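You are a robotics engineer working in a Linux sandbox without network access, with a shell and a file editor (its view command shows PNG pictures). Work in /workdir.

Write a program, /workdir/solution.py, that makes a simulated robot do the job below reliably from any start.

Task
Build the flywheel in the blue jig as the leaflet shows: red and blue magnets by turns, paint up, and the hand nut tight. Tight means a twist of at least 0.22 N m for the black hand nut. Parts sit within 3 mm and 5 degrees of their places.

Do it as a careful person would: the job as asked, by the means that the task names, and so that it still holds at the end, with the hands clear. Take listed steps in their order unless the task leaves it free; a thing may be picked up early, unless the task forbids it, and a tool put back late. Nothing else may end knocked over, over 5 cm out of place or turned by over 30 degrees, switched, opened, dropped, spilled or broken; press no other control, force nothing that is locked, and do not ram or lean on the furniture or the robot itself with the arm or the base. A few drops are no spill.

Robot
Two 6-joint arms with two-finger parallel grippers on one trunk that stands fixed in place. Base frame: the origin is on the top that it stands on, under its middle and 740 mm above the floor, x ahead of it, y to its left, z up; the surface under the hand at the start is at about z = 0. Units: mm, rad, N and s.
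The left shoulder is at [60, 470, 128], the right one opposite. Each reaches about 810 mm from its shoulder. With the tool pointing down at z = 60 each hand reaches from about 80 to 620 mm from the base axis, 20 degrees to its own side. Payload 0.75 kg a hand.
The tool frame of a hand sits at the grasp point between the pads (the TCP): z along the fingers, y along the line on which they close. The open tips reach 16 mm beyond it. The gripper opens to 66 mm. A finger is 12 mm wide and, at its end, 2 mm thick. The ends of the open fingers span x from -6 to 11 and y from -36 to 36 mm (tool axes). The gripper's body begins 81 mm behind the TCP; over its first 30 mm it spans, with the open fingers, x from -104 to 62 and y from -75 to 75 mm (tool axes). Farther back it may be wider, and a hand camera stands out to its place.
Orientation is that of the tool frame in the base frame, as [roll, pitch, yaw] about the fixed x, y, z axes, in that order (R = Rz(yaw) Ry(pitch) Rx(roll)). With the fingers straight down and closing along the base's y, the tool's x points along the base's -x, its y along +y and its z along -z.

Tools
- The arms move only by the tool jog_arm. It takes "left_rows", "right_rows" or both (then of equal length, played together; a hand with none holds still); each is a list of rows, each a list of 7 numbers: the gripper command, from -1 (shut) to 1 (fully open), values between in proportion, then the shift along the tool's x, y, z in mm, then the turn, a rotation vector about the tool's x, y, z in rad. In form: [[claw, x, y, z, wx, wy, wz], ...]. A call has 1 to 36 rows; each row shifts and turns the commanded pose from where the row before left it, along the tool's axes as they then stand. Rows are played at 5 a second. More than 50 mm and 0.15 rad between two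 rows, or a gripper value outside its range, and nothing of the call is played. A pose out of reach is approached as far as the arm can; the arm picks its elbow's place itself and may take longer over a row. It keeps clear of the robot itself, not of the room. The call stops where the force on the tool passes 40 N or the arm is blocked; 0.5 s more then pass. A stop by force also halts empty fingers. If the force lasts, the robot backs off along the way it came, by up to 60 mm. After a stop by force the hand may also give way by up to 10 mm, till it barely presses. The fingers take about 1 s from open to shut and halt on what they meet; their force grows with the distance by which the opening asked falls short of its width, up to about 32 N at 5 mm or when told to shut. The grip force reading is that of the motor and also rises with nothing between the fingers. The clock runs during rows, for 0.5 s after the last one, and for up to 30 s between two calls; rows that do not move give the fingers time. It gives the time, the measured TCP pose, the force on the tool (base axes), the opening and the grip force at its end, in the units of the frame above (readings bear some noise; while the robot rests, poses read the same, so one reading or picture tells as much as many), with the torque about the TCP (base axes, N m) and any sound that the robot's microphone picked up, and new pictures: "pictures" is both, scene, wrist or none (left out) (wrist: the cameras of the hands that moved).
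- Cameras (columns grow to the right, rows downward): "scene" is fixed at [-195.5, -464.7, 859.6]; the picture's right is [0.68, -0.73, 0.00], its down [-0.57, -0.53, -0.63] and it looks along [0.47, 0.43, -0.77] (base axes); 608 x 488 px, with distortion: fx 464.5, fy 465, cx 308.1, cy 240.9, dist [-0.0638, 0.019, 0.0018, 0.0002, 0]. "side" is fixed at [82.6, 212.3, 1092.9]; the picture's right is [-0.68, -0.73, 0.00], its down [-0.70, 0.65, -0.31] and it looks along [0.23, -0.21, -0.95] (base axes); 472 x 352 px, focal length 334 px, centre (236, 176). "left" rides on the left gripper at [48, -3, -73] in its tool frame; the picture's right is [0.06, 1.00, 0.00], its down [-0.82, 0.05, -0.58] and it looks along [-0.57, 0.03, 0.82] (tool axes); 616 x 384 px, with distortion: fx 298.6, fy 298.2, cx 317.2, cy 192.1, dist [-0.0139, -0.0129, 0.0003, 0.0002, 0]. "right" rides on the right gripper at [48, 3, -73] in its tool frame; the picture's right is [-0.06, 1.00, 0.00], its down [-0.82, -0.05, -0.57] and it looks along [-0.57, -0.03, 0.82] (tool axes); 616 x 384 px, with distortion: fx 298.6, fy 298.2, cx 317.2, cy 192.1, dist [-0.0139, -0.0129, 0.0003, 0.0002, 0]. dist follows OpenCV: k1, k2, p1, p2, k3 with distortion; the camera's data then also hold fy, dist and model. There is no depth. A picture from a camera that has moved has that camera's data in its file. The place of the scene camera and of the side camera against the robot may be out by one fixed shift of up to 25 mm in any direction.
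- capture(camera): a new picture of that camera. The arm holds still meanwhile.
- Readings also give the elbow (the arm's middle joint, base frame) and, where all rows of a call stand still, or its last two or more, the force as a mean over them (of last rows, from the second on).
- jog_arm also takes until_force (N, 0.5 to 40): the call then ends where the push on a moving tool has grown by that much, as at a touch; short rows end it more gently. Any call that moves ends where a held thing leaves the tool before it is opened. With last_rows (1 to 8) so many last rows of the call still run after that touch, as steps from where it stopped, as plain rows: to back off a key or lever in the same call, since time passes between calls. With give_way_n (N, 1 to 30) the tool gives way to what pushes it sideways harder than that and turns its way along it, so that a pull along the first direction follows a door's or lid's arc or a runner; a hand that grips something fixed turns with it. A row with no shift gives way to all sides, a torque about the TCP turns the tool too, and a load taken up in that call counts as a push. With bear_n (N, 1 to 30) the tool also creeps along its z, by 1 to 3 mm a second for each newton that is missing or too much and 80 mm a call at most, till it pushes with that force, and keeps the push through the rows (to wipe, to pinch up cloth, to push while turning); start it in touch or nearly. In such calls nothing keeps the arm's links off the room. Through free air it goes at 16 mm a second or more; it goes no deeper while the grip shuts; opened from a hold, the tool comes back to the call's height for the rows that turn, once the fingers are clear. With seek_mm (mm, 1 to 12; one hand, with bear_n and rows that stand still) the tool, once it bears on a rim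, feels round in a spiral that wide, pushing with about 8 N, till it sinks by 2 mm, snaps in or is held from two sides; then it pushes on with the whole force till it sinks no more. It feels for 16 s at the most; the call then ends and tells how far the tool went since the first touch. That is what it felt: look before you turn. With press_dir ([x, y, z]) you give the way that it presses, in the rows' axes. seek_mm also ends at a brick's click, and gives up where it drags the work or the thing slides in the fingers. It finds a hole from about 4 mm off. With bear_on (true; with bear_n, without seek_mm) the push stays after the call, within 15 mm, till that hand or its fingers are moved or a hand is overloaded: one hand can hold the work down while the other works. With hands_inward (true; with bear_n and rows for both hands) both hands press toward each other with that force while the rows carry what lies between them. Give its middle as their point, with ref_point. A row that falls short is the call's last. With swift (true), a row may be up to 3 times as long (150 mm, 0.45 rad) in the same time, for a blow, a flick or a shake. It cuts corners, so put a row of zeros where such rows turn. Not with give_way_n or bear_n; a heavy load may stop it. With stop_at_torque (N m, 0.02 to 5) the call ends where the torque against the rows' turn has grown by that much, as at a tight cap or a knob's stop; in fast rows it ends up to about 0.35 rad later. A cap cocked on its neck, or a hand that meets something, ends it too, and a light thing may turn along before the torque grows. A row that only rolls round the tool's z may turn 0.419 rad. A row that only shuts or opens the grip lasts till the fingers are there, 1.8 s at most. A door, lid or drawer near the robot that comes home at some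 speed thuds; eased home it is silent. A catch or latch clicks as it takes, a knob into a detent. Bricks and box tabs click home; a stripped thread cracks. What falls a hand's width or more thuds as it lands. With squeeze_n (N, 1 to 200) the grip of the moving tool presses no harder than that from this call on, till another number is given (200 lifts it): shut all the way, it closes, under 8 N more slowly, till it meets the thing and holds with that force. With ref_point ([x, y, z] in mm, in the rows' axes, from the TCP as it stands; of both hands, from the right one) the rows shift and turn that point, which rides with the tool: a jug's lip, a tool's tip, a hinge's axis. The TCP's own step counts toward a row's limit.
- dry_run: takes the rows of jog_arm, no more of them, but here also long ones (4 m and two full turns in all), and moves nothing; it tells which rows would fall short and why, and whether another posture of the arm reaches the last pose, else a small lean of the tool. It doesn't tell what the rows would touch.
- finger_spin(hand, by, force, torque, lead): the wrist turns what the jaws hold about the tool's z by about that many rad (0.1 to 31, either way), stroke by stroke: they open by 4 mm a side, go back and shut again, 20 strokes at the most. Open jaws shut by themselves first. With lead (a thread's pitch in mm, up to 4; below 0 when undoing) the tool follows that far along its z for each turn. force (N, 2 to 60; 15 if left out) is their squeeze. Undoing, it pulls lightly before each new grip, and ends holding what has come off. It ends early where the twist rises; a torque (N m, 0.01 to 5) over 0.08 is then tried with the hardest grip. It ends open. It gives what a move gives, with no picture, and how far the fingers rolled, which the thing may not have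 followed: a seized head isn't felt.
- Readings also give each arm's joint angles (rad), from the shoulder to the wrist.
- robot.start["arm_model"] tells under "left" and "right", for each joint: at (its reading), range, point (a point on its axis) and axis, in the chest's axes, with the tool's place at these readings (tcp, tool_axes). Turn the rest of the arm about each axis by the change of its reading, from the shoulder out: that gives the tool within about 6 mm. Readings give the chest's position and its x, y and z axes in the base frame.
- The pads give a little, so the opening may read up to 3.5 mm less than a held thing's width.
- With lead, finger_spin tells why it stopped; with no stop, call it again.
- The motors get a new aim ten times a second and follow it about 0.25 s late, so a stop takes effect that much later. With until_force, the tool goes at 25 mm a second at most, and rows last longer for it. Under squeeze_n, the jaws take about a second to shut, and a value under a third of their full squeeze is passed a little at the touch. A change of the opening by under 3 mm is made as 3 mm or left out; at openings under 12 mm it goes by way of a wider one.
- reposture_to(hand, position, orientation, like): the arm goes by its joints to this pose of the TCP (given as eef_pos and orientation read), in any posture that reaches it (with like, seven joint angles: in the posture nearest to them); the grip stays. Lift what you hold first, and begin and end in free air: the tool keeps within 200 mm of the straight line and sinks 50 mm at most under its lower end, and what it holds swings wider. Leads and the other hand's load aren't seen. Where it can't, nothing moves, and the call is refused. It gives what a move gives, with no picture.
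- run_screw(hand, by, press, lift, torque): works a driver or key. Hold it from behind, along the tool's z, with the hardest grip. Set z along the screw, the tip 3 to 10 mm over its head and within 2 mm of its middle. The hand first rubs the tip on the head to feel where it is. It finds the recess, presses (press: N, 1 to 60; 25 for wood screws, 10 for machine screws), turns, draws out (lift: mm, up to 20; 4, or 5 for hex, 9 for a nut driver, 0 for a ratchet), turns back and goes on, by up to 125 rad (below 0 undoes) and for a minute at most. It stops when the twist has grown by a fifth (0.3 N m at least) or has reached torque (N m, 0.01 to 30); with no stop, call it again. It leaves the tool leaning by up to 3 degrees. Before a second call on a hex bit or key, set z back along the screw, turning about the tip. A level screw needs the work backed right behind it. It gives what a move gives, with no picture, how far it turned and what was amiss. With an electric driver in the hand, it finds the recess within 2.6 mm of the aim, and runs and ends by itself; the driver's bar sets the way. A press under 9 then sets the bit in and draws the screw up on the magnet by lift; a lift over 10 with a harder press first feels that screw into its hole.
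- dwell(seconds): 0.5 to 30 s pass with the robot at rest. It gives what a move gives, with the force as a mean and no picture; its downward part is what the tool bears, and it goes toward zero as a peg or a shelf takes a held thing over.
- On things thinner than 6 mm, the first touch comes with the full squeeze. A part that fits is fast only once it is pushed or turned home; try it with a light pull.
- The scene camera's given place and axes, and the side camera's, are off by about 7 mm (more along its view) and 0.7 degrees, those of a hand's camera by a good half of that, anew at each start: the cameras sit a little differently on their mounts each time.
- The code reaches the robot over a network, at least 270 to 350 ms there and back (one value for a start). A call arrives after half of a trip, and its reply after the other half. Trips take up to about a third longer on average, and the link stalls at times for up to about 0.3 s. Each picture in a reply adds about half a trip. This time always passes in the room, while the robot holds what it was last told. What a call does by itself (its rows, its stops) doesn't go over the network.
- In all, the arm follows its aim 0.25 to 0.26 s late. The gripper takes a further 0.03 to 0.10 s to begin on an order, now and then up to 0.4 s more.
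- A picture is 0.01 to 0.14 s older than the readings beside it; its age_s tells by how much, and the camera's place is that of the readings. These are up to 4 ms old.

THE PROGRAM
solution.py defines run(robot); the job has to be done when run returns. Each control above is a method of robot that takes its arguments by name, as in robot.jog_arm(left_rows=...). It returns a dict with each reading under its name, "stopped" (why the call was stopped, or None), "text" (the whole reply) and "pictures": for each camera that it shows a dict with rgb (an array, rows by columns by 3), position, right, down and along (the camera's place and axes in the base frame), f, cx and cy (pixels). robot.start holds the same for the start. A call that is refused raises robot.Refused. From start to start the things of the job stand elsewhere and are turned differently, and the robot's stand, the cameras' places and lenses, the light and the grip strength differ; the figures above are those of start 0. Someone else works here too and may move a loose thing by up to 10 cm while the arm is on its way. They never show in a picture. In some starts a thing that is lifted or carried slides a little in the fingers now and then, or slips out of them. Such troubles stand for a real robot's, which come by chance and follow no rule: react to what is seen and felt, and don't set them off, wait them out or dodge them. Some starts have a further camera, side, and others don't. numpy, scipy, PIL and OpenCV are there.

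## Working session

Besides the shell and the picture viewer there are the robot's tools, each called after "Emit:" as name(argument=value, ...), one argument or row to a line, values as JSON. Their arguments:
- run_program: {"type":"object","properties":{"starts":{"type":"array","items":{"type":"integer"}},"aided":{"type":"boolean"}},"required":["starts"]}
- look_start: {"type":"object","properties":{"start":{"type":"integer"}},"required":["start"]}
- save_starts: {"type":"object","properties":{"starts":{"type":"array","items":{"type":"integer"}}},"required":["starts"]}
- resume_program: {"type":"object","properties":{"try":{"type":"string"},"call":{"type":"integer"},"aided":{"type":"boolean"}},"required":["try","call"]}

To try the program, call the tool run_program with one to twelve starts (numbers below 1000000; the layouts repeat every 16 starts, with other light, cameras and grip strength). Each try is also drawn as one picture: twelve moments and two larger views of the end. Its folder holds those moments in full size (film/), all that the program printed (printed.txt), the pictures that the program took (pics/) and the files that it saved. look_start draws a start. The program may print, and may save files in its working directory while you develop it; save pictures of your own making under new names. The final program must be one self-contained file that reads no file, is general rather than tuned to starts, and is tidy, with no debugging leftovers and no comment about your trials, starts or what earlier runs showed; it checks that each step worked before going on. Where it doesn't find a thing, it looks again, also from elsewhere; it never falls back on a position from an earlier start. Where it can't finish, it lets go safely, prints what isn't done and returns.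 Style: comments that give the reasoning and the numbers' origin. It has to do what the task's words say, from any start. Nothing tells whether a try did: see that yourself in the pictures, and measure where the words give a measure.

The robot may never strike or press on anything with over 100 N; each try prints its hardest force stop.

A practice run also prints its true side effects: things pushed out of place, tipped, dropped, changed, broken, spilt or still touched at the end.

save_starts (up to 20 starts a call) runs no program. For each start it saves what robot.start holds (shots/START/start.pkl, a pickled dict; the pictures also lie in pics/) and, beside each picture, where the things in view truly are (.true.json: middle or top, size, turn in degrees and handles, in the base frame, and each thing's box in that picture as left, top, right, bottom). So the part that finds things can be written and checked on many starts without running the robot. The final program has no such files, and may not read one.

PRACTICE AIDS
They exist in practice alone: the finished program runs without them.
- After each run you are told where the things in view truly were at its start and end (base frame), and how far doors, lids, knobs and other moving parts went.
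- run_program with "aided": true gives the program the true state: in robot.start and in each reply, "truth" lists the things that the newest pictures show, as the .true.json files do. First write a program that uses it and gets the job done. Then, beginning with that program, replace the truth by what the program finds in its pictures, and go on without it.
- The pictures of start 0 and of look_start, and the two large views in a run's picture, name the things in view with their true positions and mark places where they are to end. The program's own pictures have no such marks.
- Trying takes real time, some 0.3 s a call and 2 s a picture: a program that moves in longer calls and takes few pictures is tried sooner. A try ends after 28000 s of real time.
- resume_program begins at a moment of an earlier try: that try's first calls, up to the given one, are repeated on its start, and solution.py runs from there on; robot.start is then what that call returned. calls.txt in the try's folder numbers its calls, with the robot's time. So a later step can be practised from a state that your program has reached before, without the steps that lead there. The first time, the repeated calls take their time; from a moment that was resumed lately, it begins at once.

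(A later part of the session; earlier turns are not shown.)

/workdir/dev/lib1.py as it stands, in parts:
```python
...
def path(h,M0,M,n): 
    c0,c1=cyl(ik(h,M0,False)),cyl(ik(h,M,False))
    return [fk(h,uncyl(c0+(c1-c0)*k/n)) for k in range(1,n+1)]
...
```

View /tmp/s221.png

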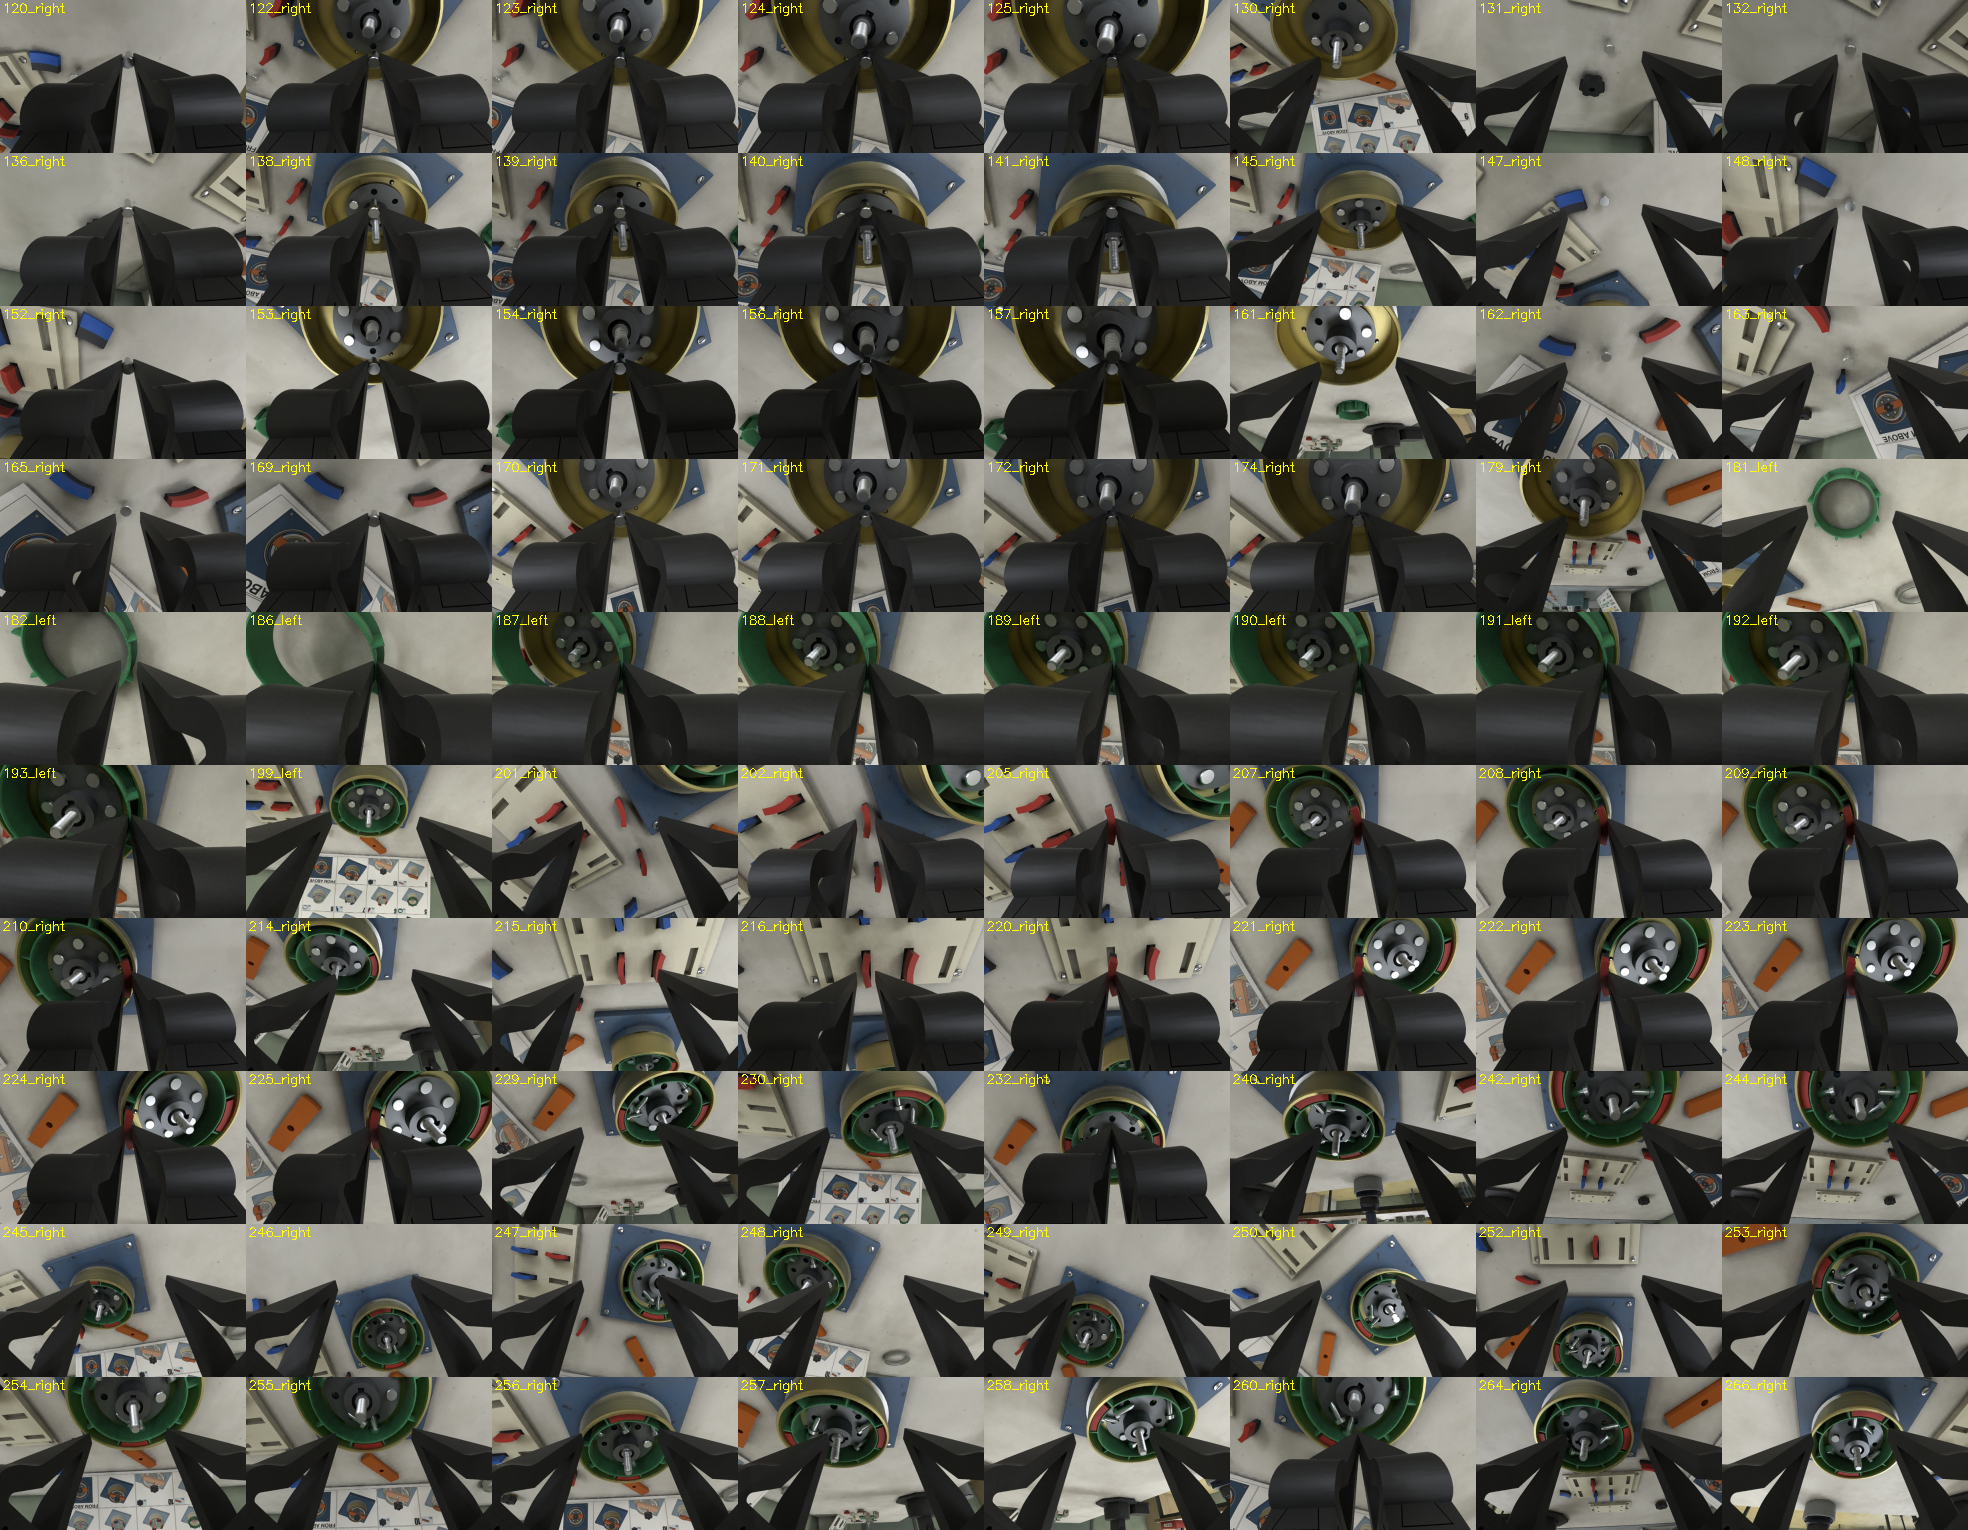

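```bash
cd /workdir && python3 - <<'E'
import glob,os,cv2,numpy as np
def sheet(run,out,cols=15,w=132):
    fs=sorted(f for f in glob.glob(f'runs/{run}/pics/*.png') if ('left' in f or 'right' in f))[2:]
    T=[]
    for f in fs:
        im=cv2.imread(f)[0:290,110:520]; im=cv2.resize(im,(w,int(w*290/410)),interpolation=cv2.INTER_AREA)
        b=os.path.basename(f)
        cv2.putText(im,b[:3]+b[4],(2,int(w*290/410)-3),0,0.4,(0,255,255),1)
        T.append(im)
    while len(T)%cols: T.append(np.zeros_like(T[0]))
    cv2.imwrite(out,np.vstack([np.hstack(T[i:i+cols]) for i in range(0,len(T),cols)]))
for s in (220,222,223,224,225,226,227,228,229,230,231): sheet(f'030_start{s}',f'/tmp/s{s}.png')
E
```

```text
(no output)
```

View /tmp/s220.png

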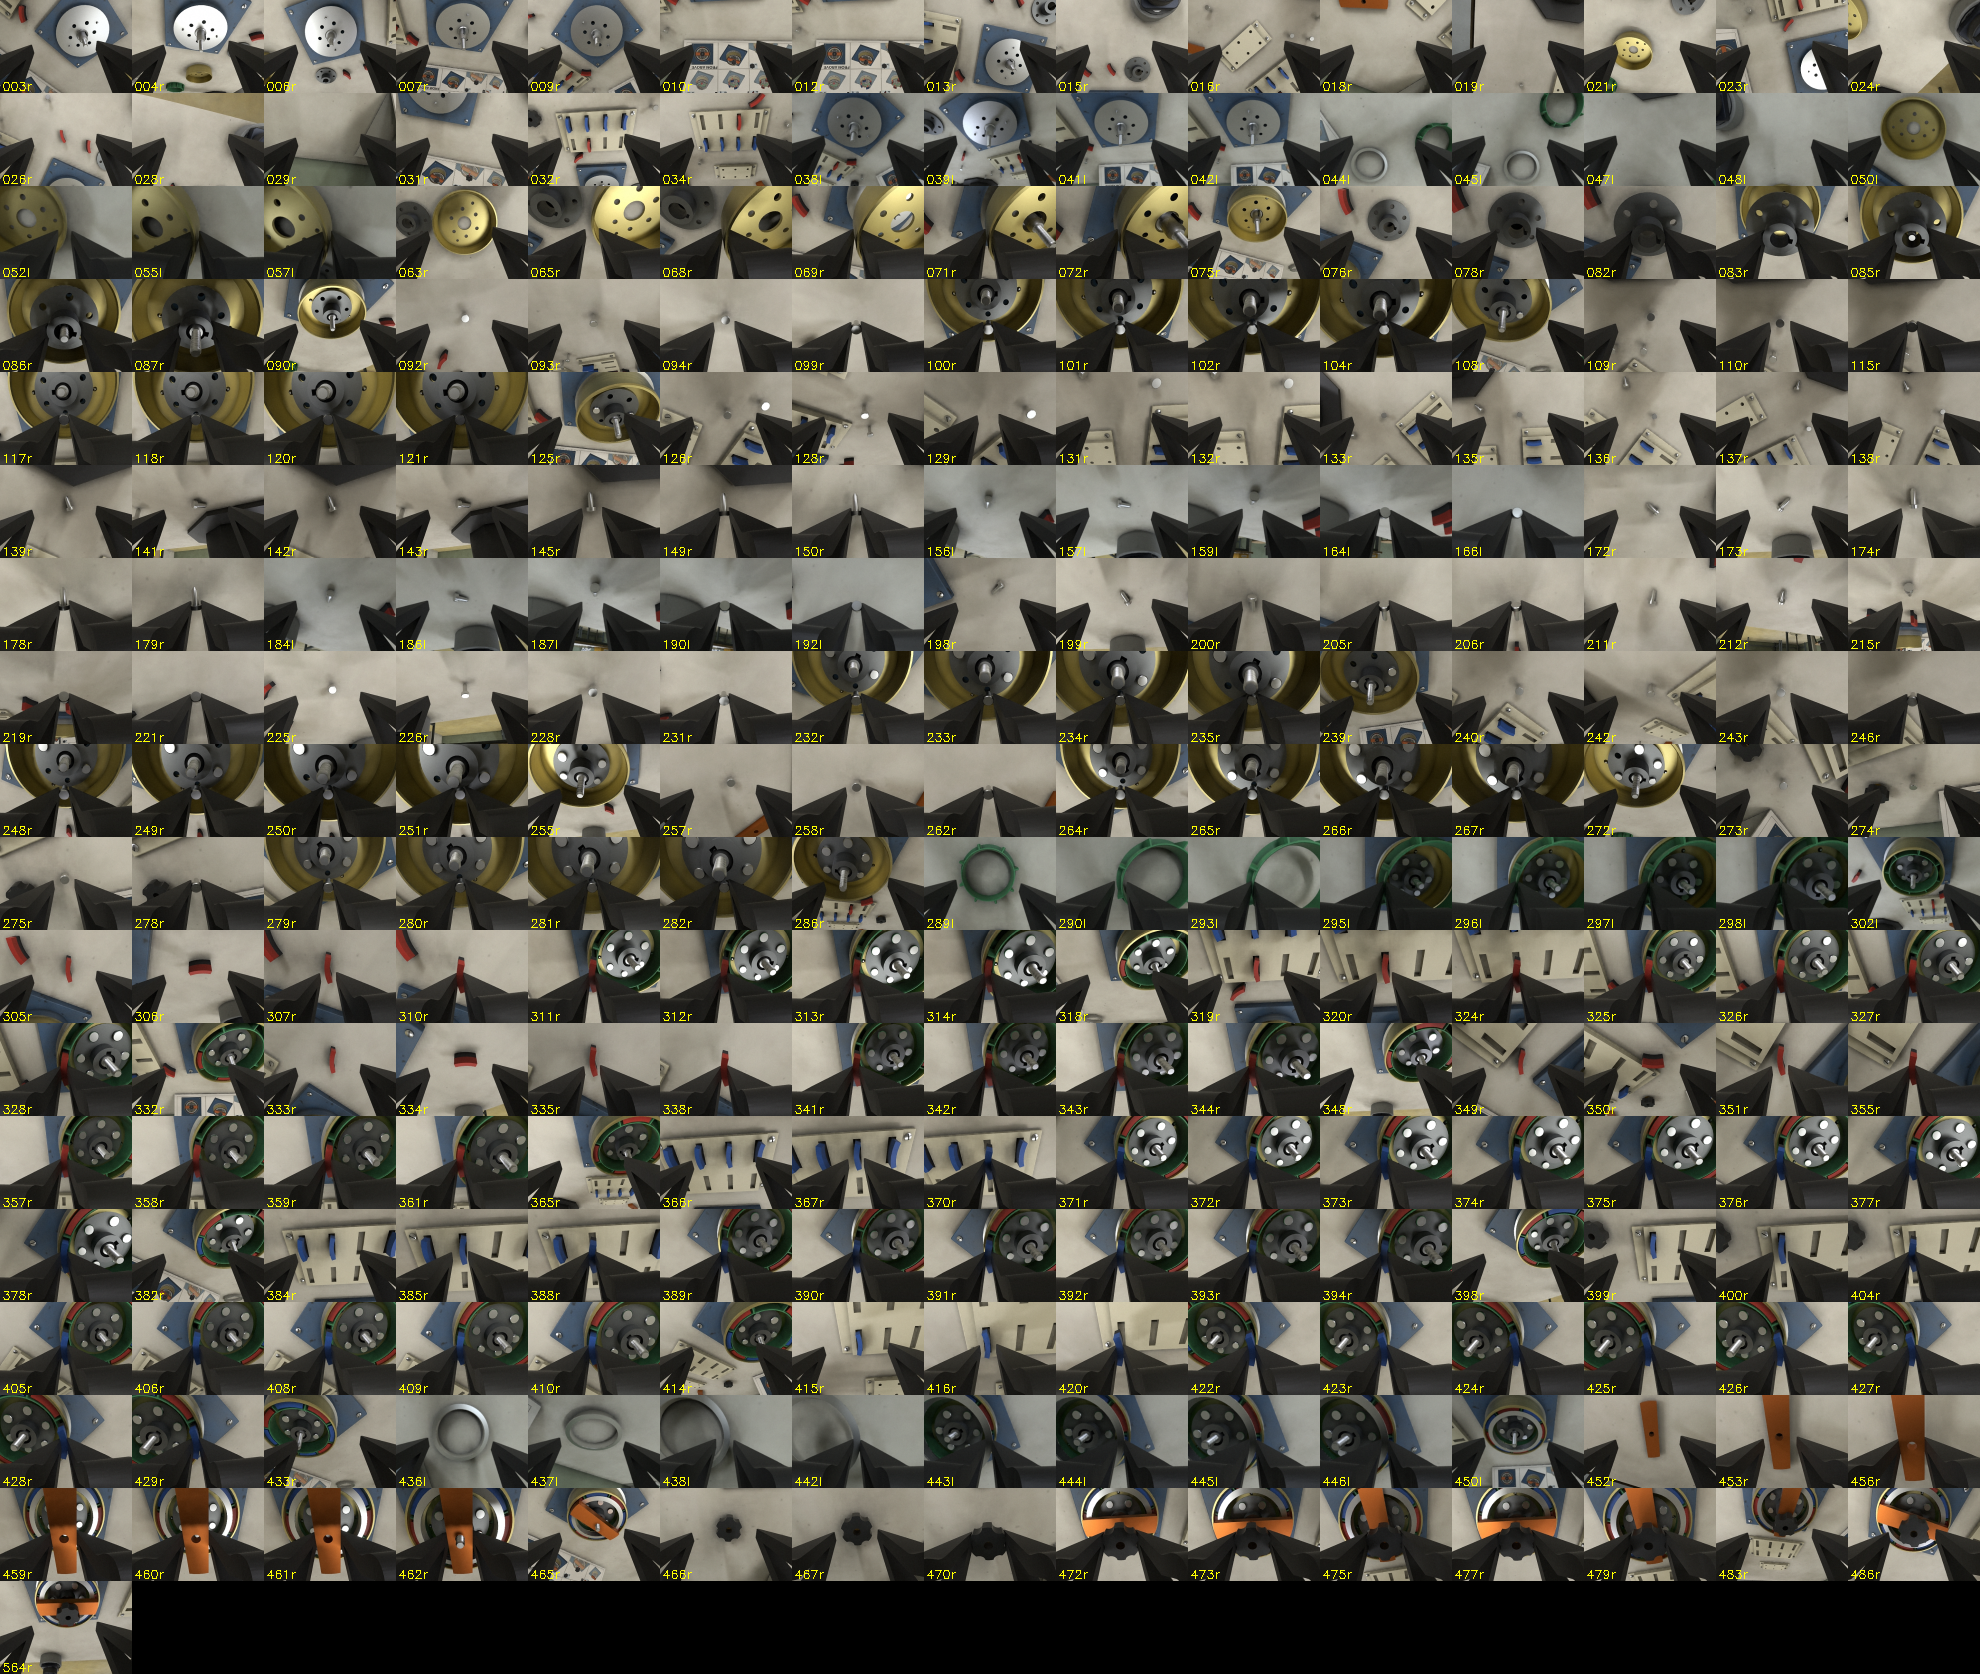

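View /tmp/s227.png

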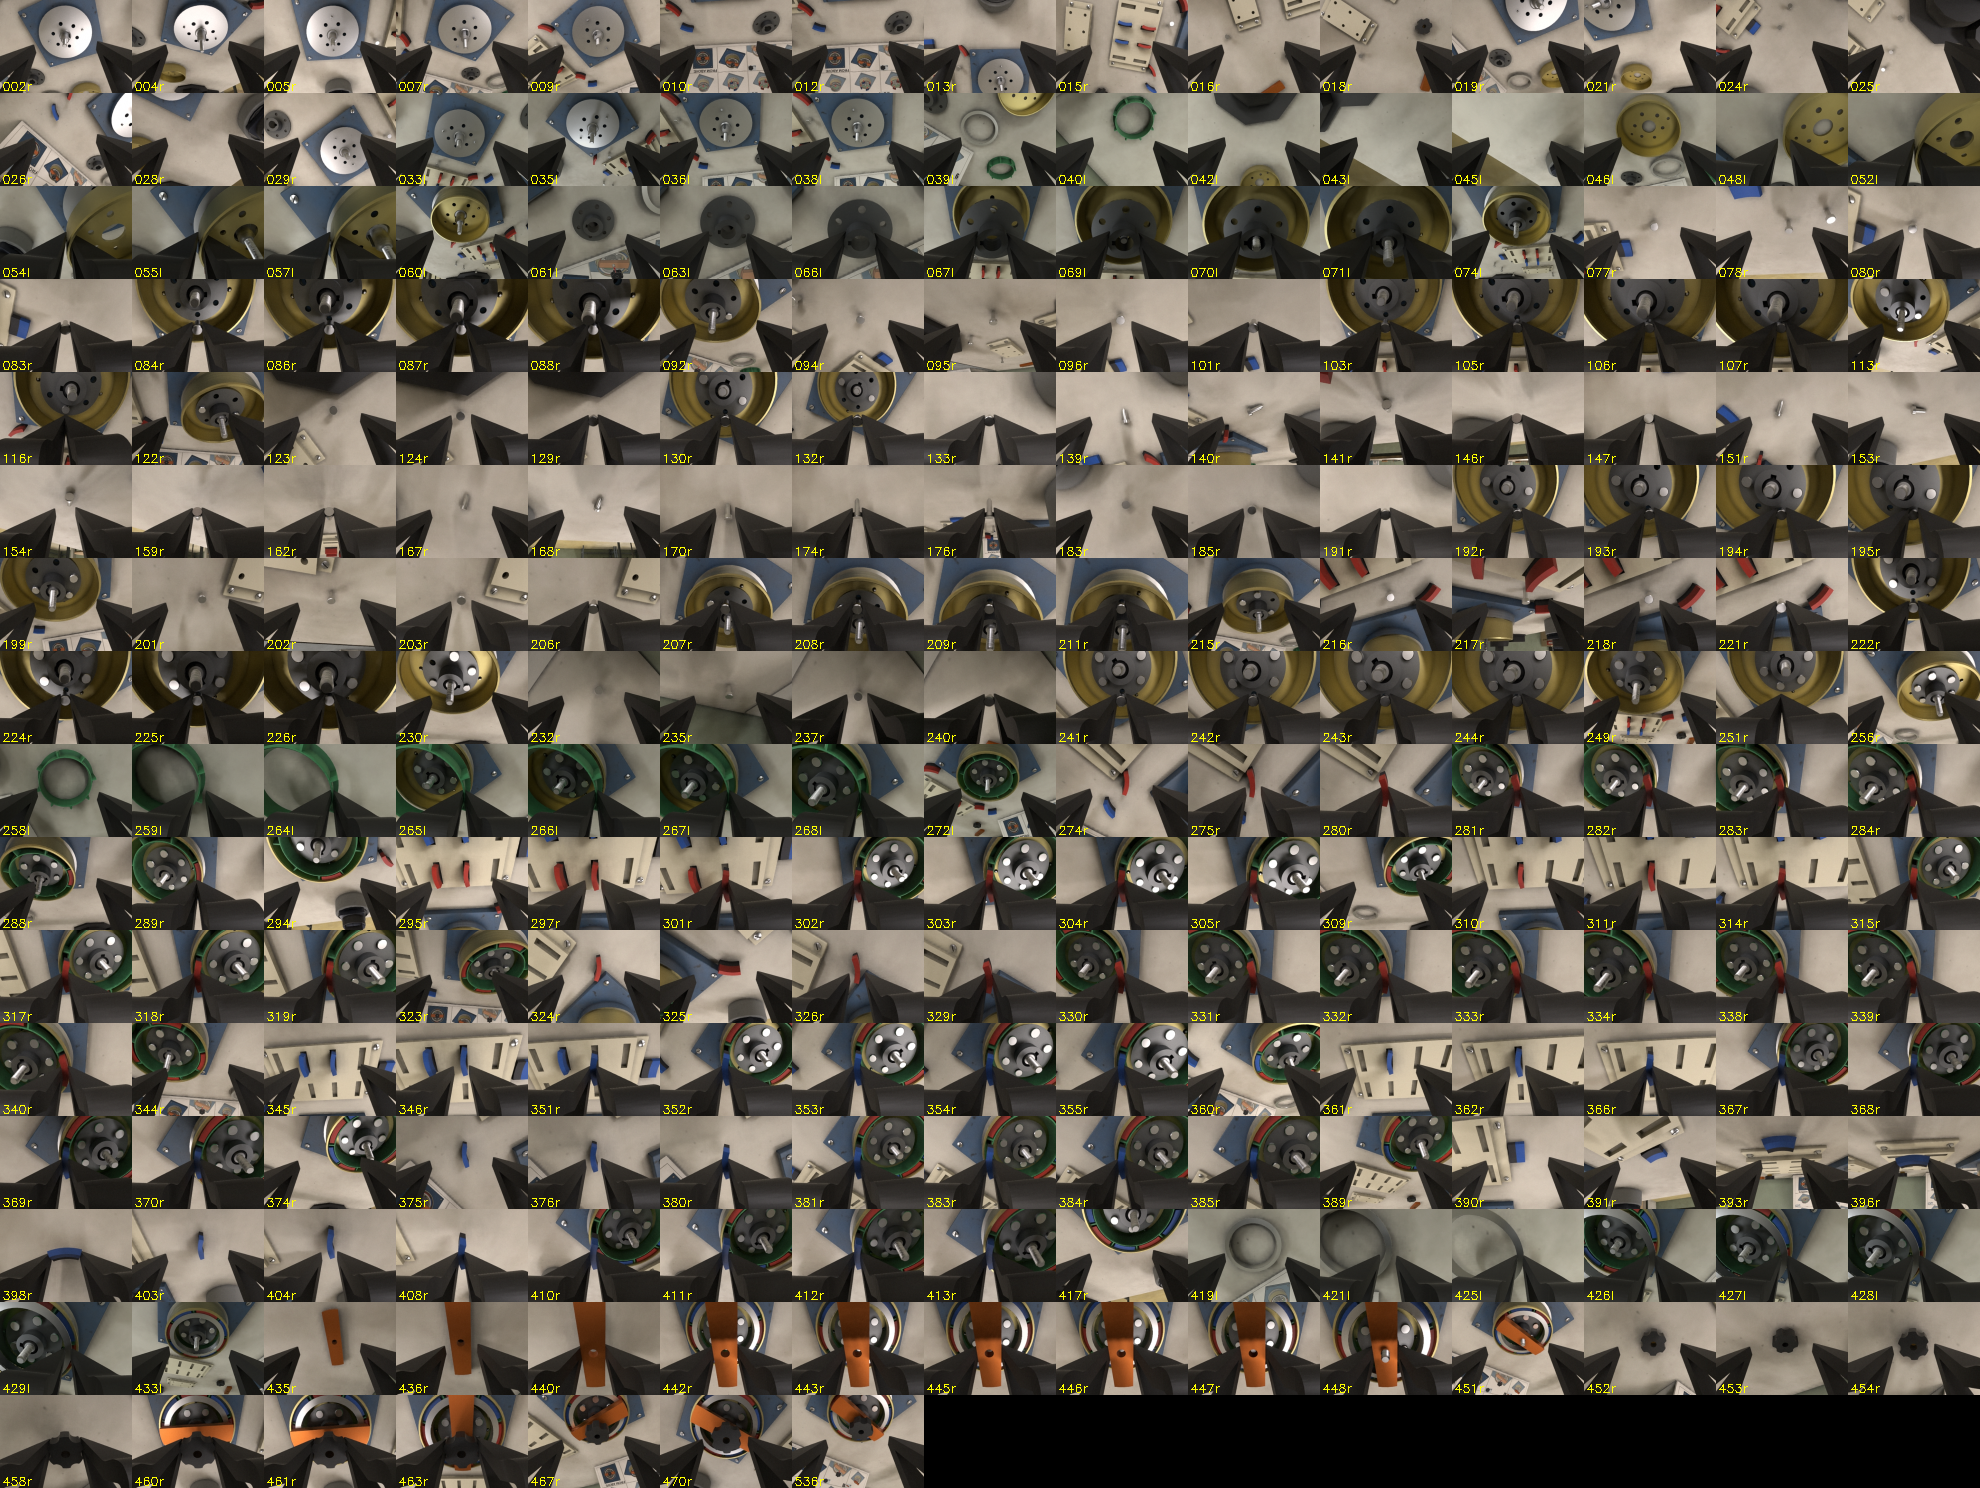

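View /tmp/s231.png

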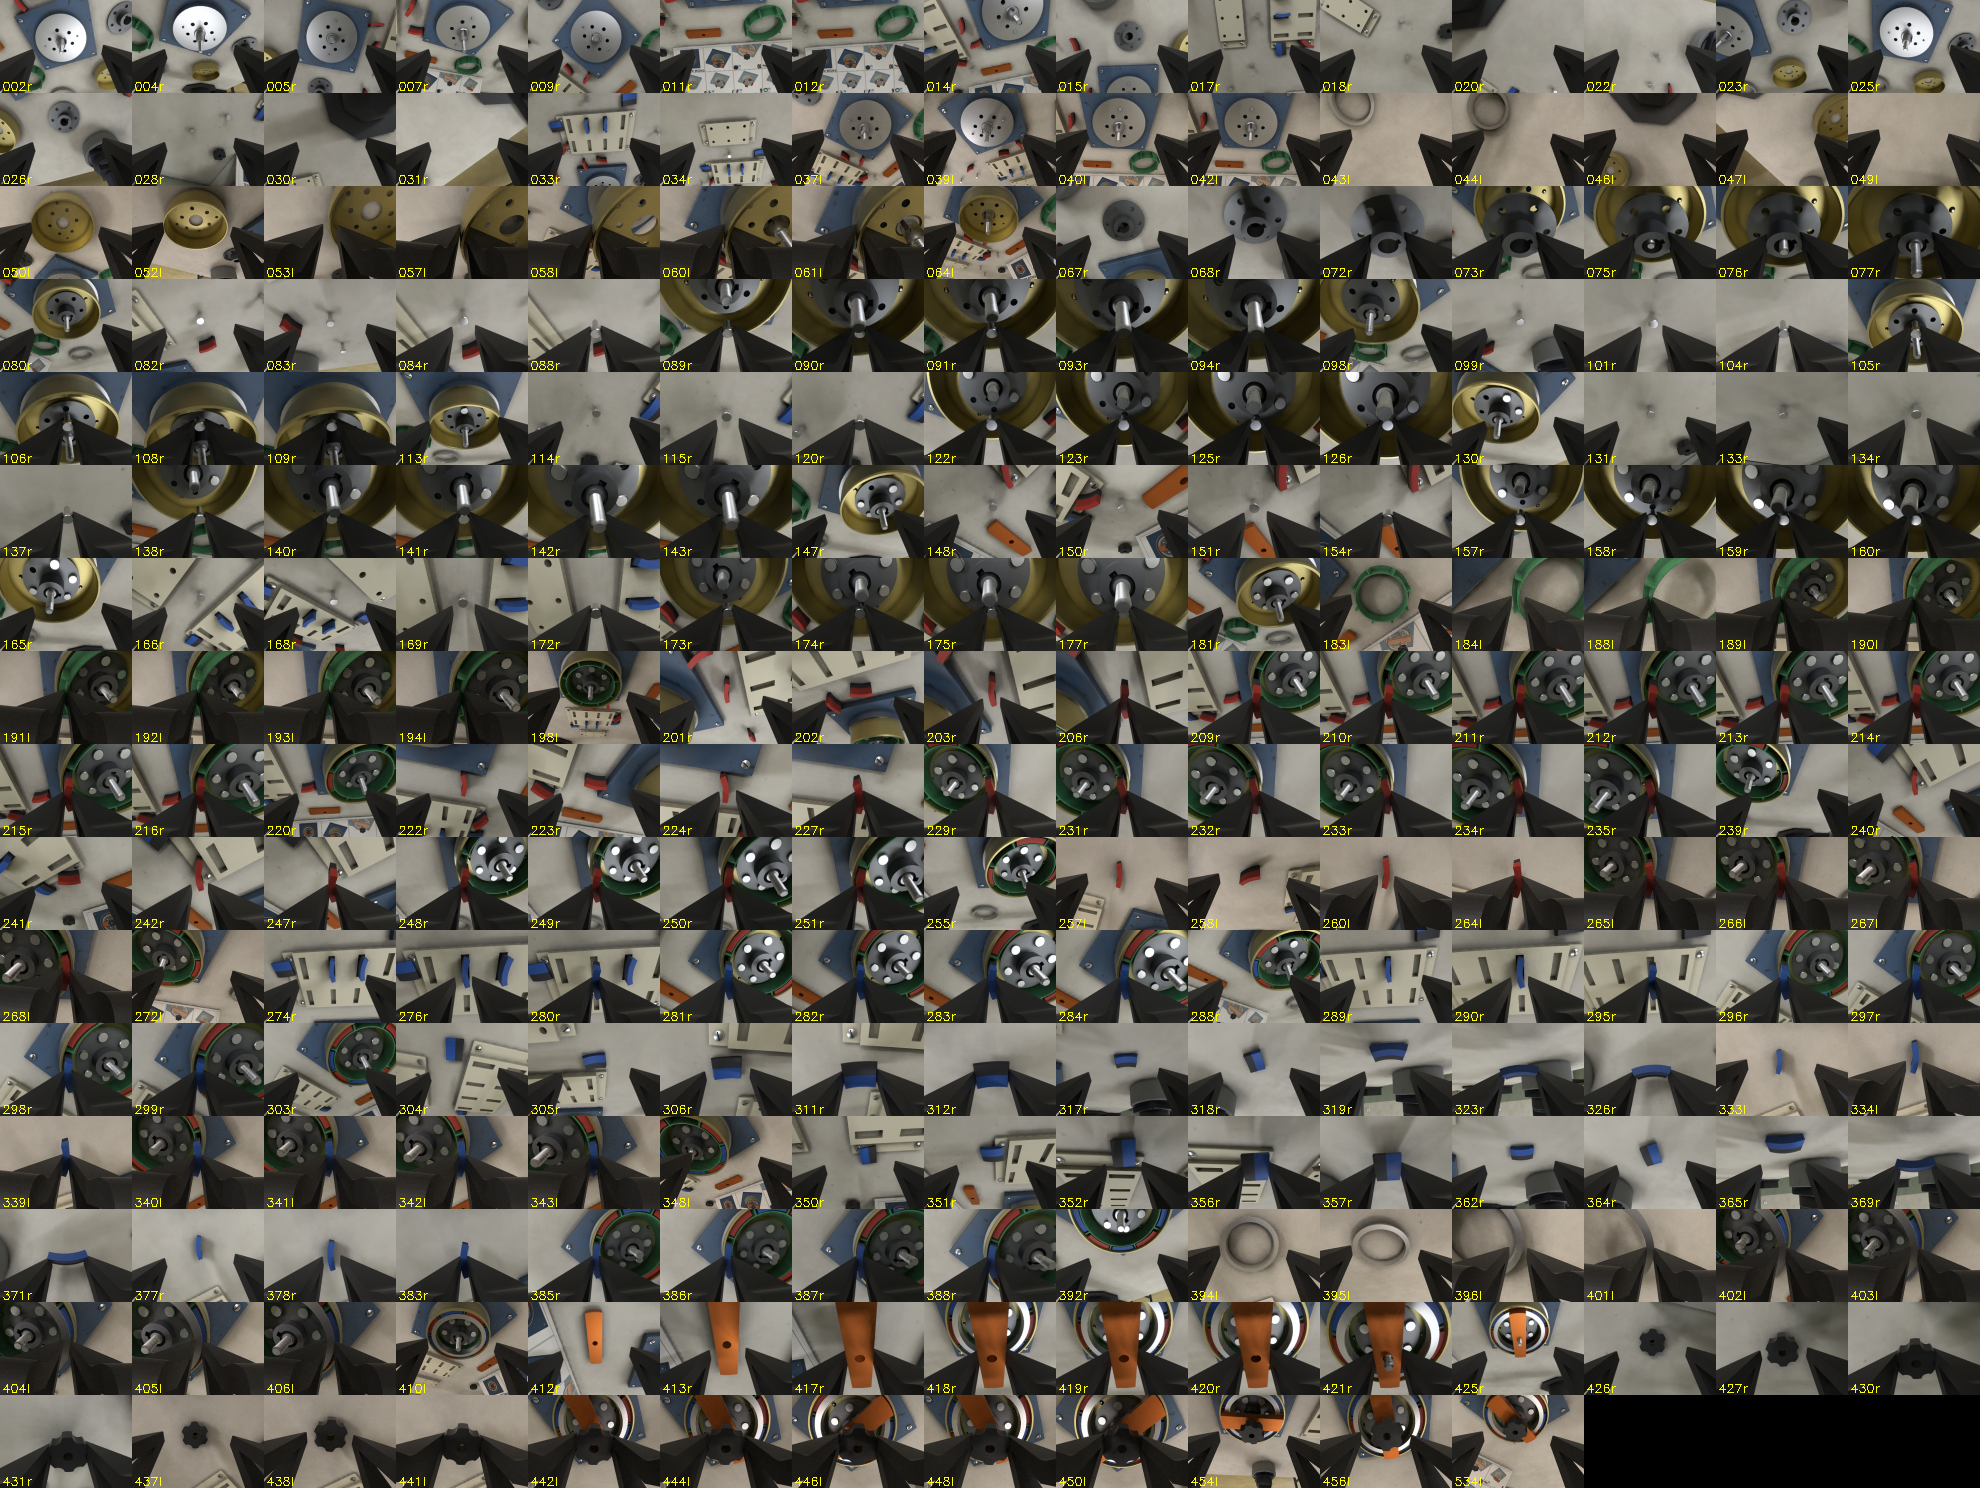

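View /tmp/s222.png

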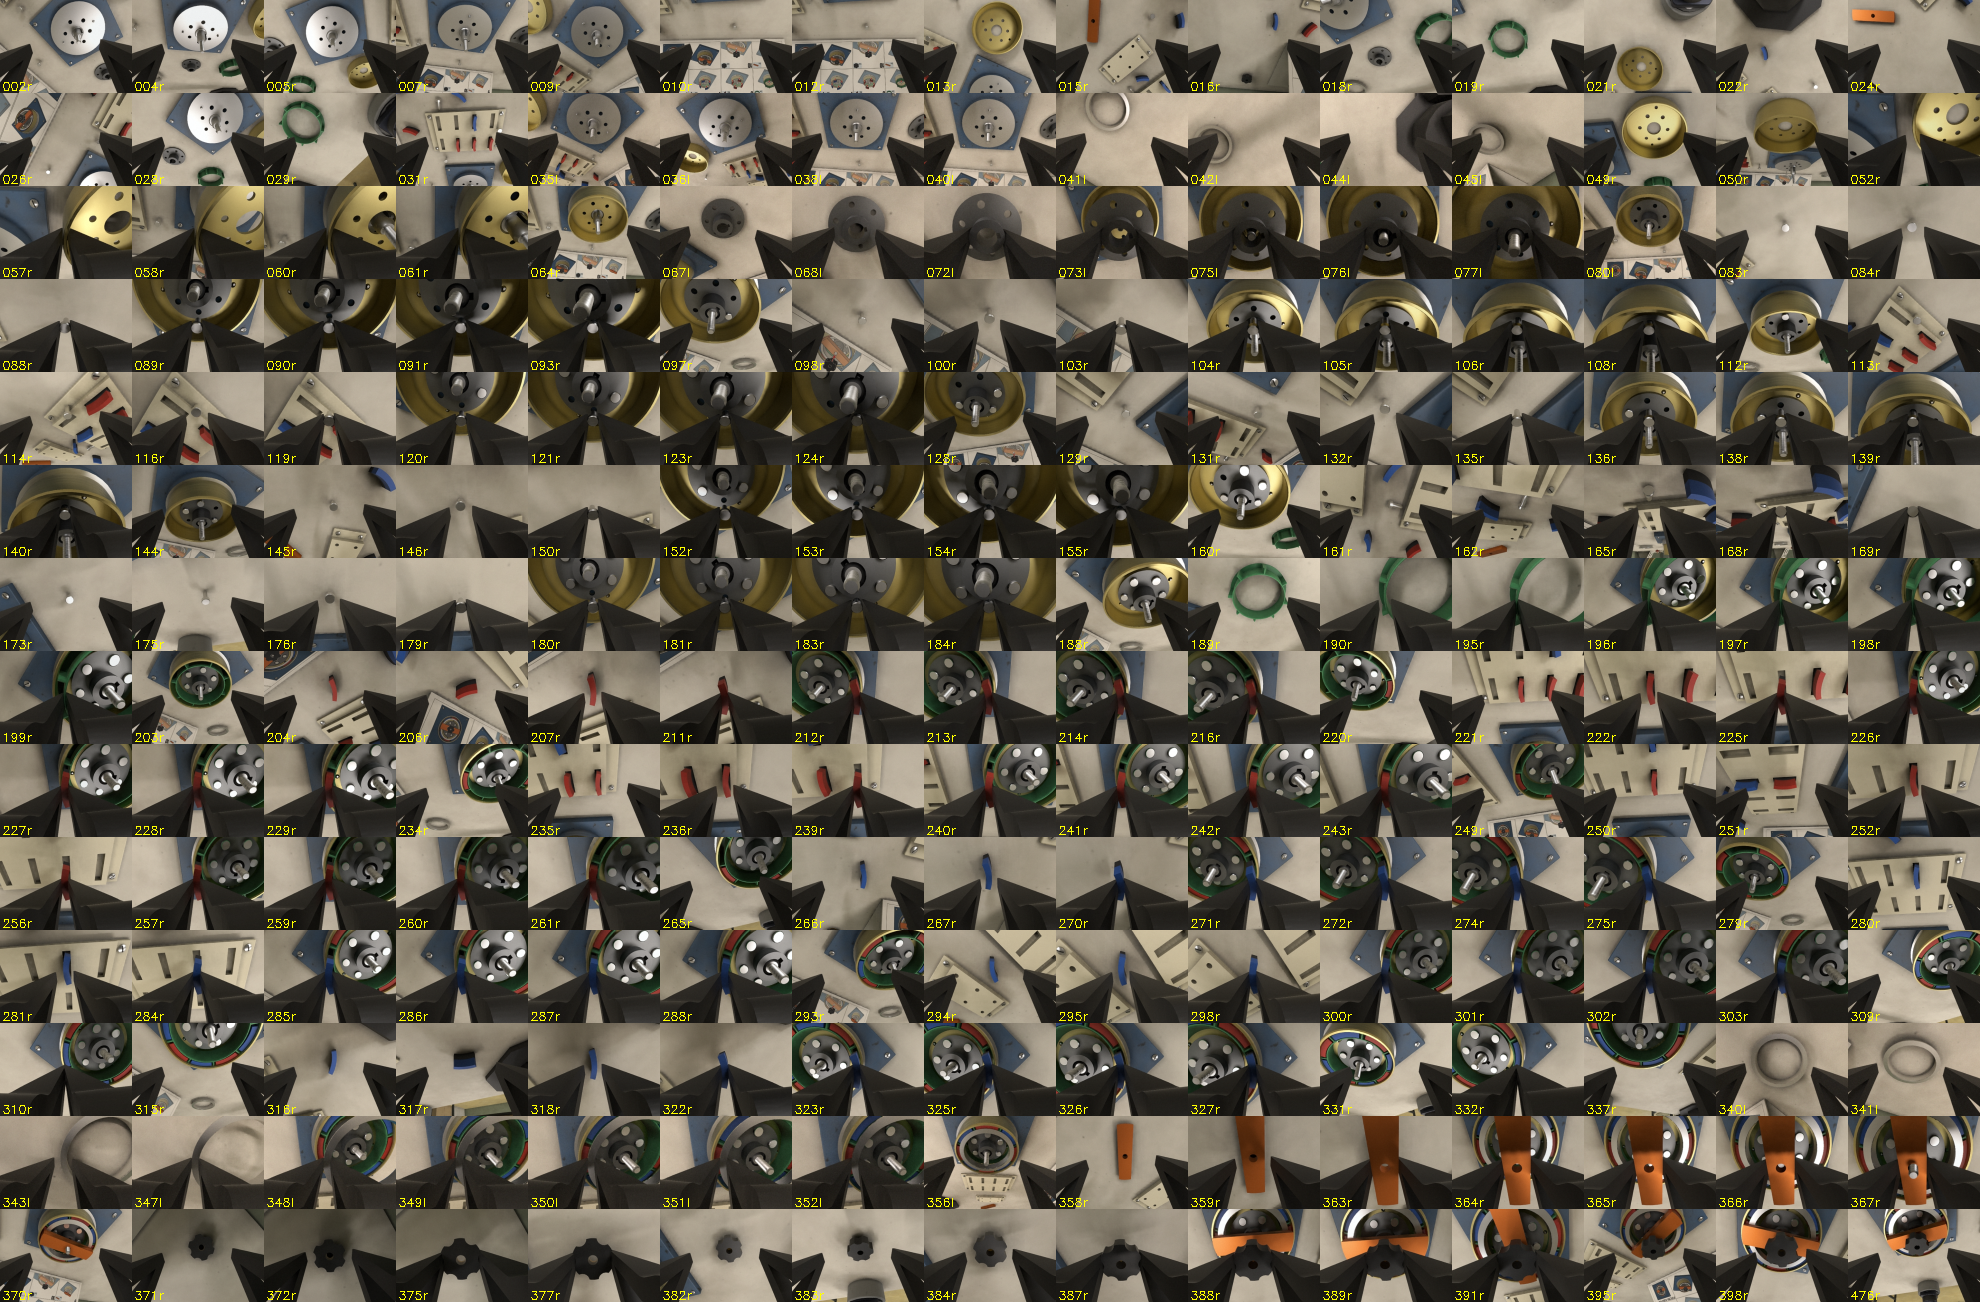

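View /tmp/s223.png

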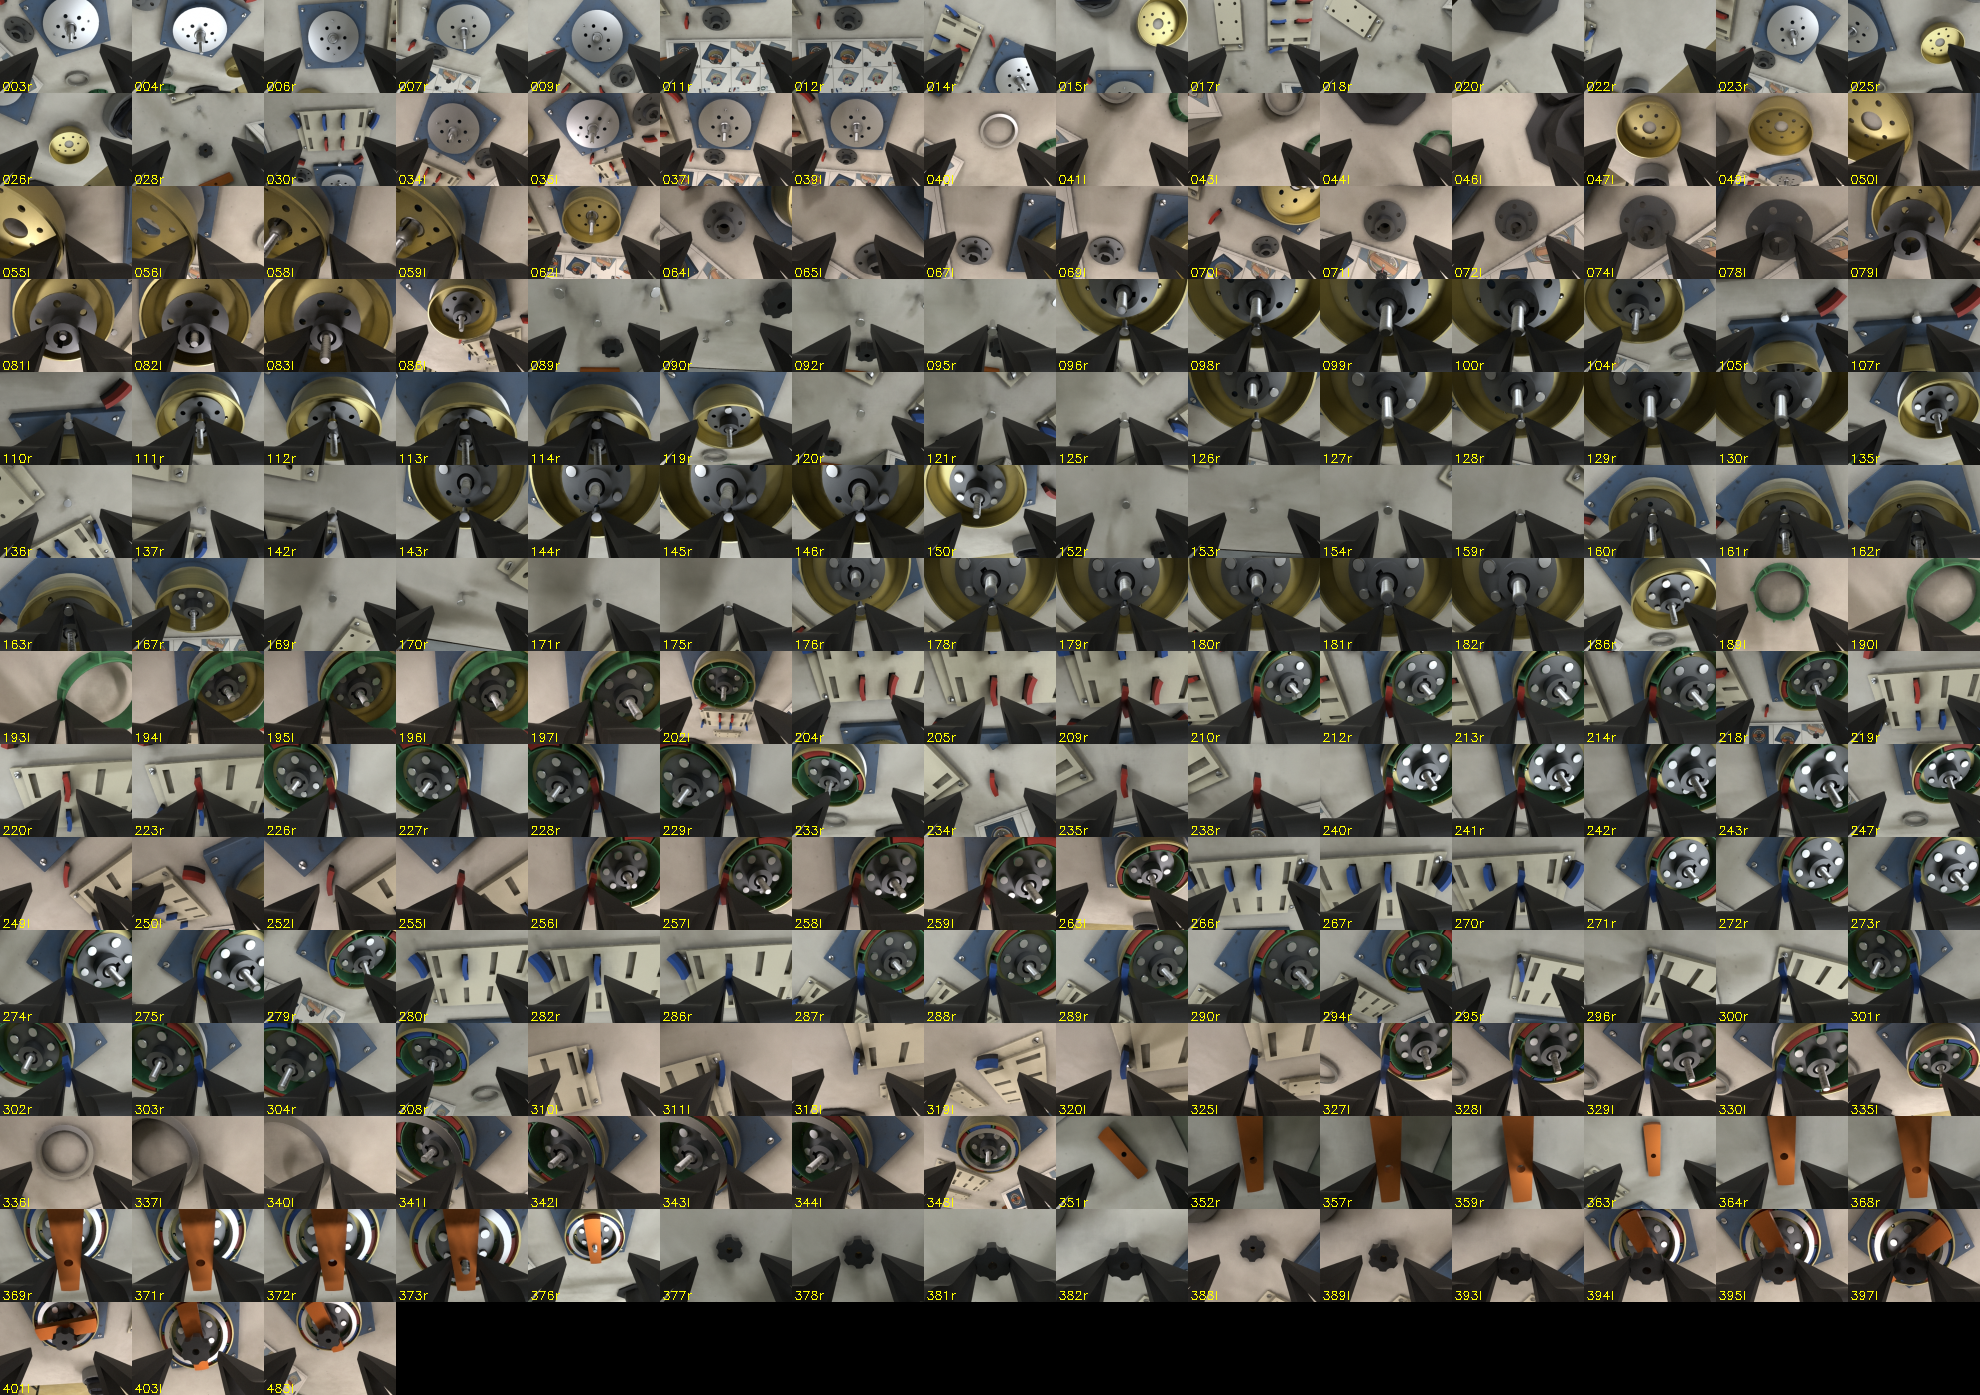

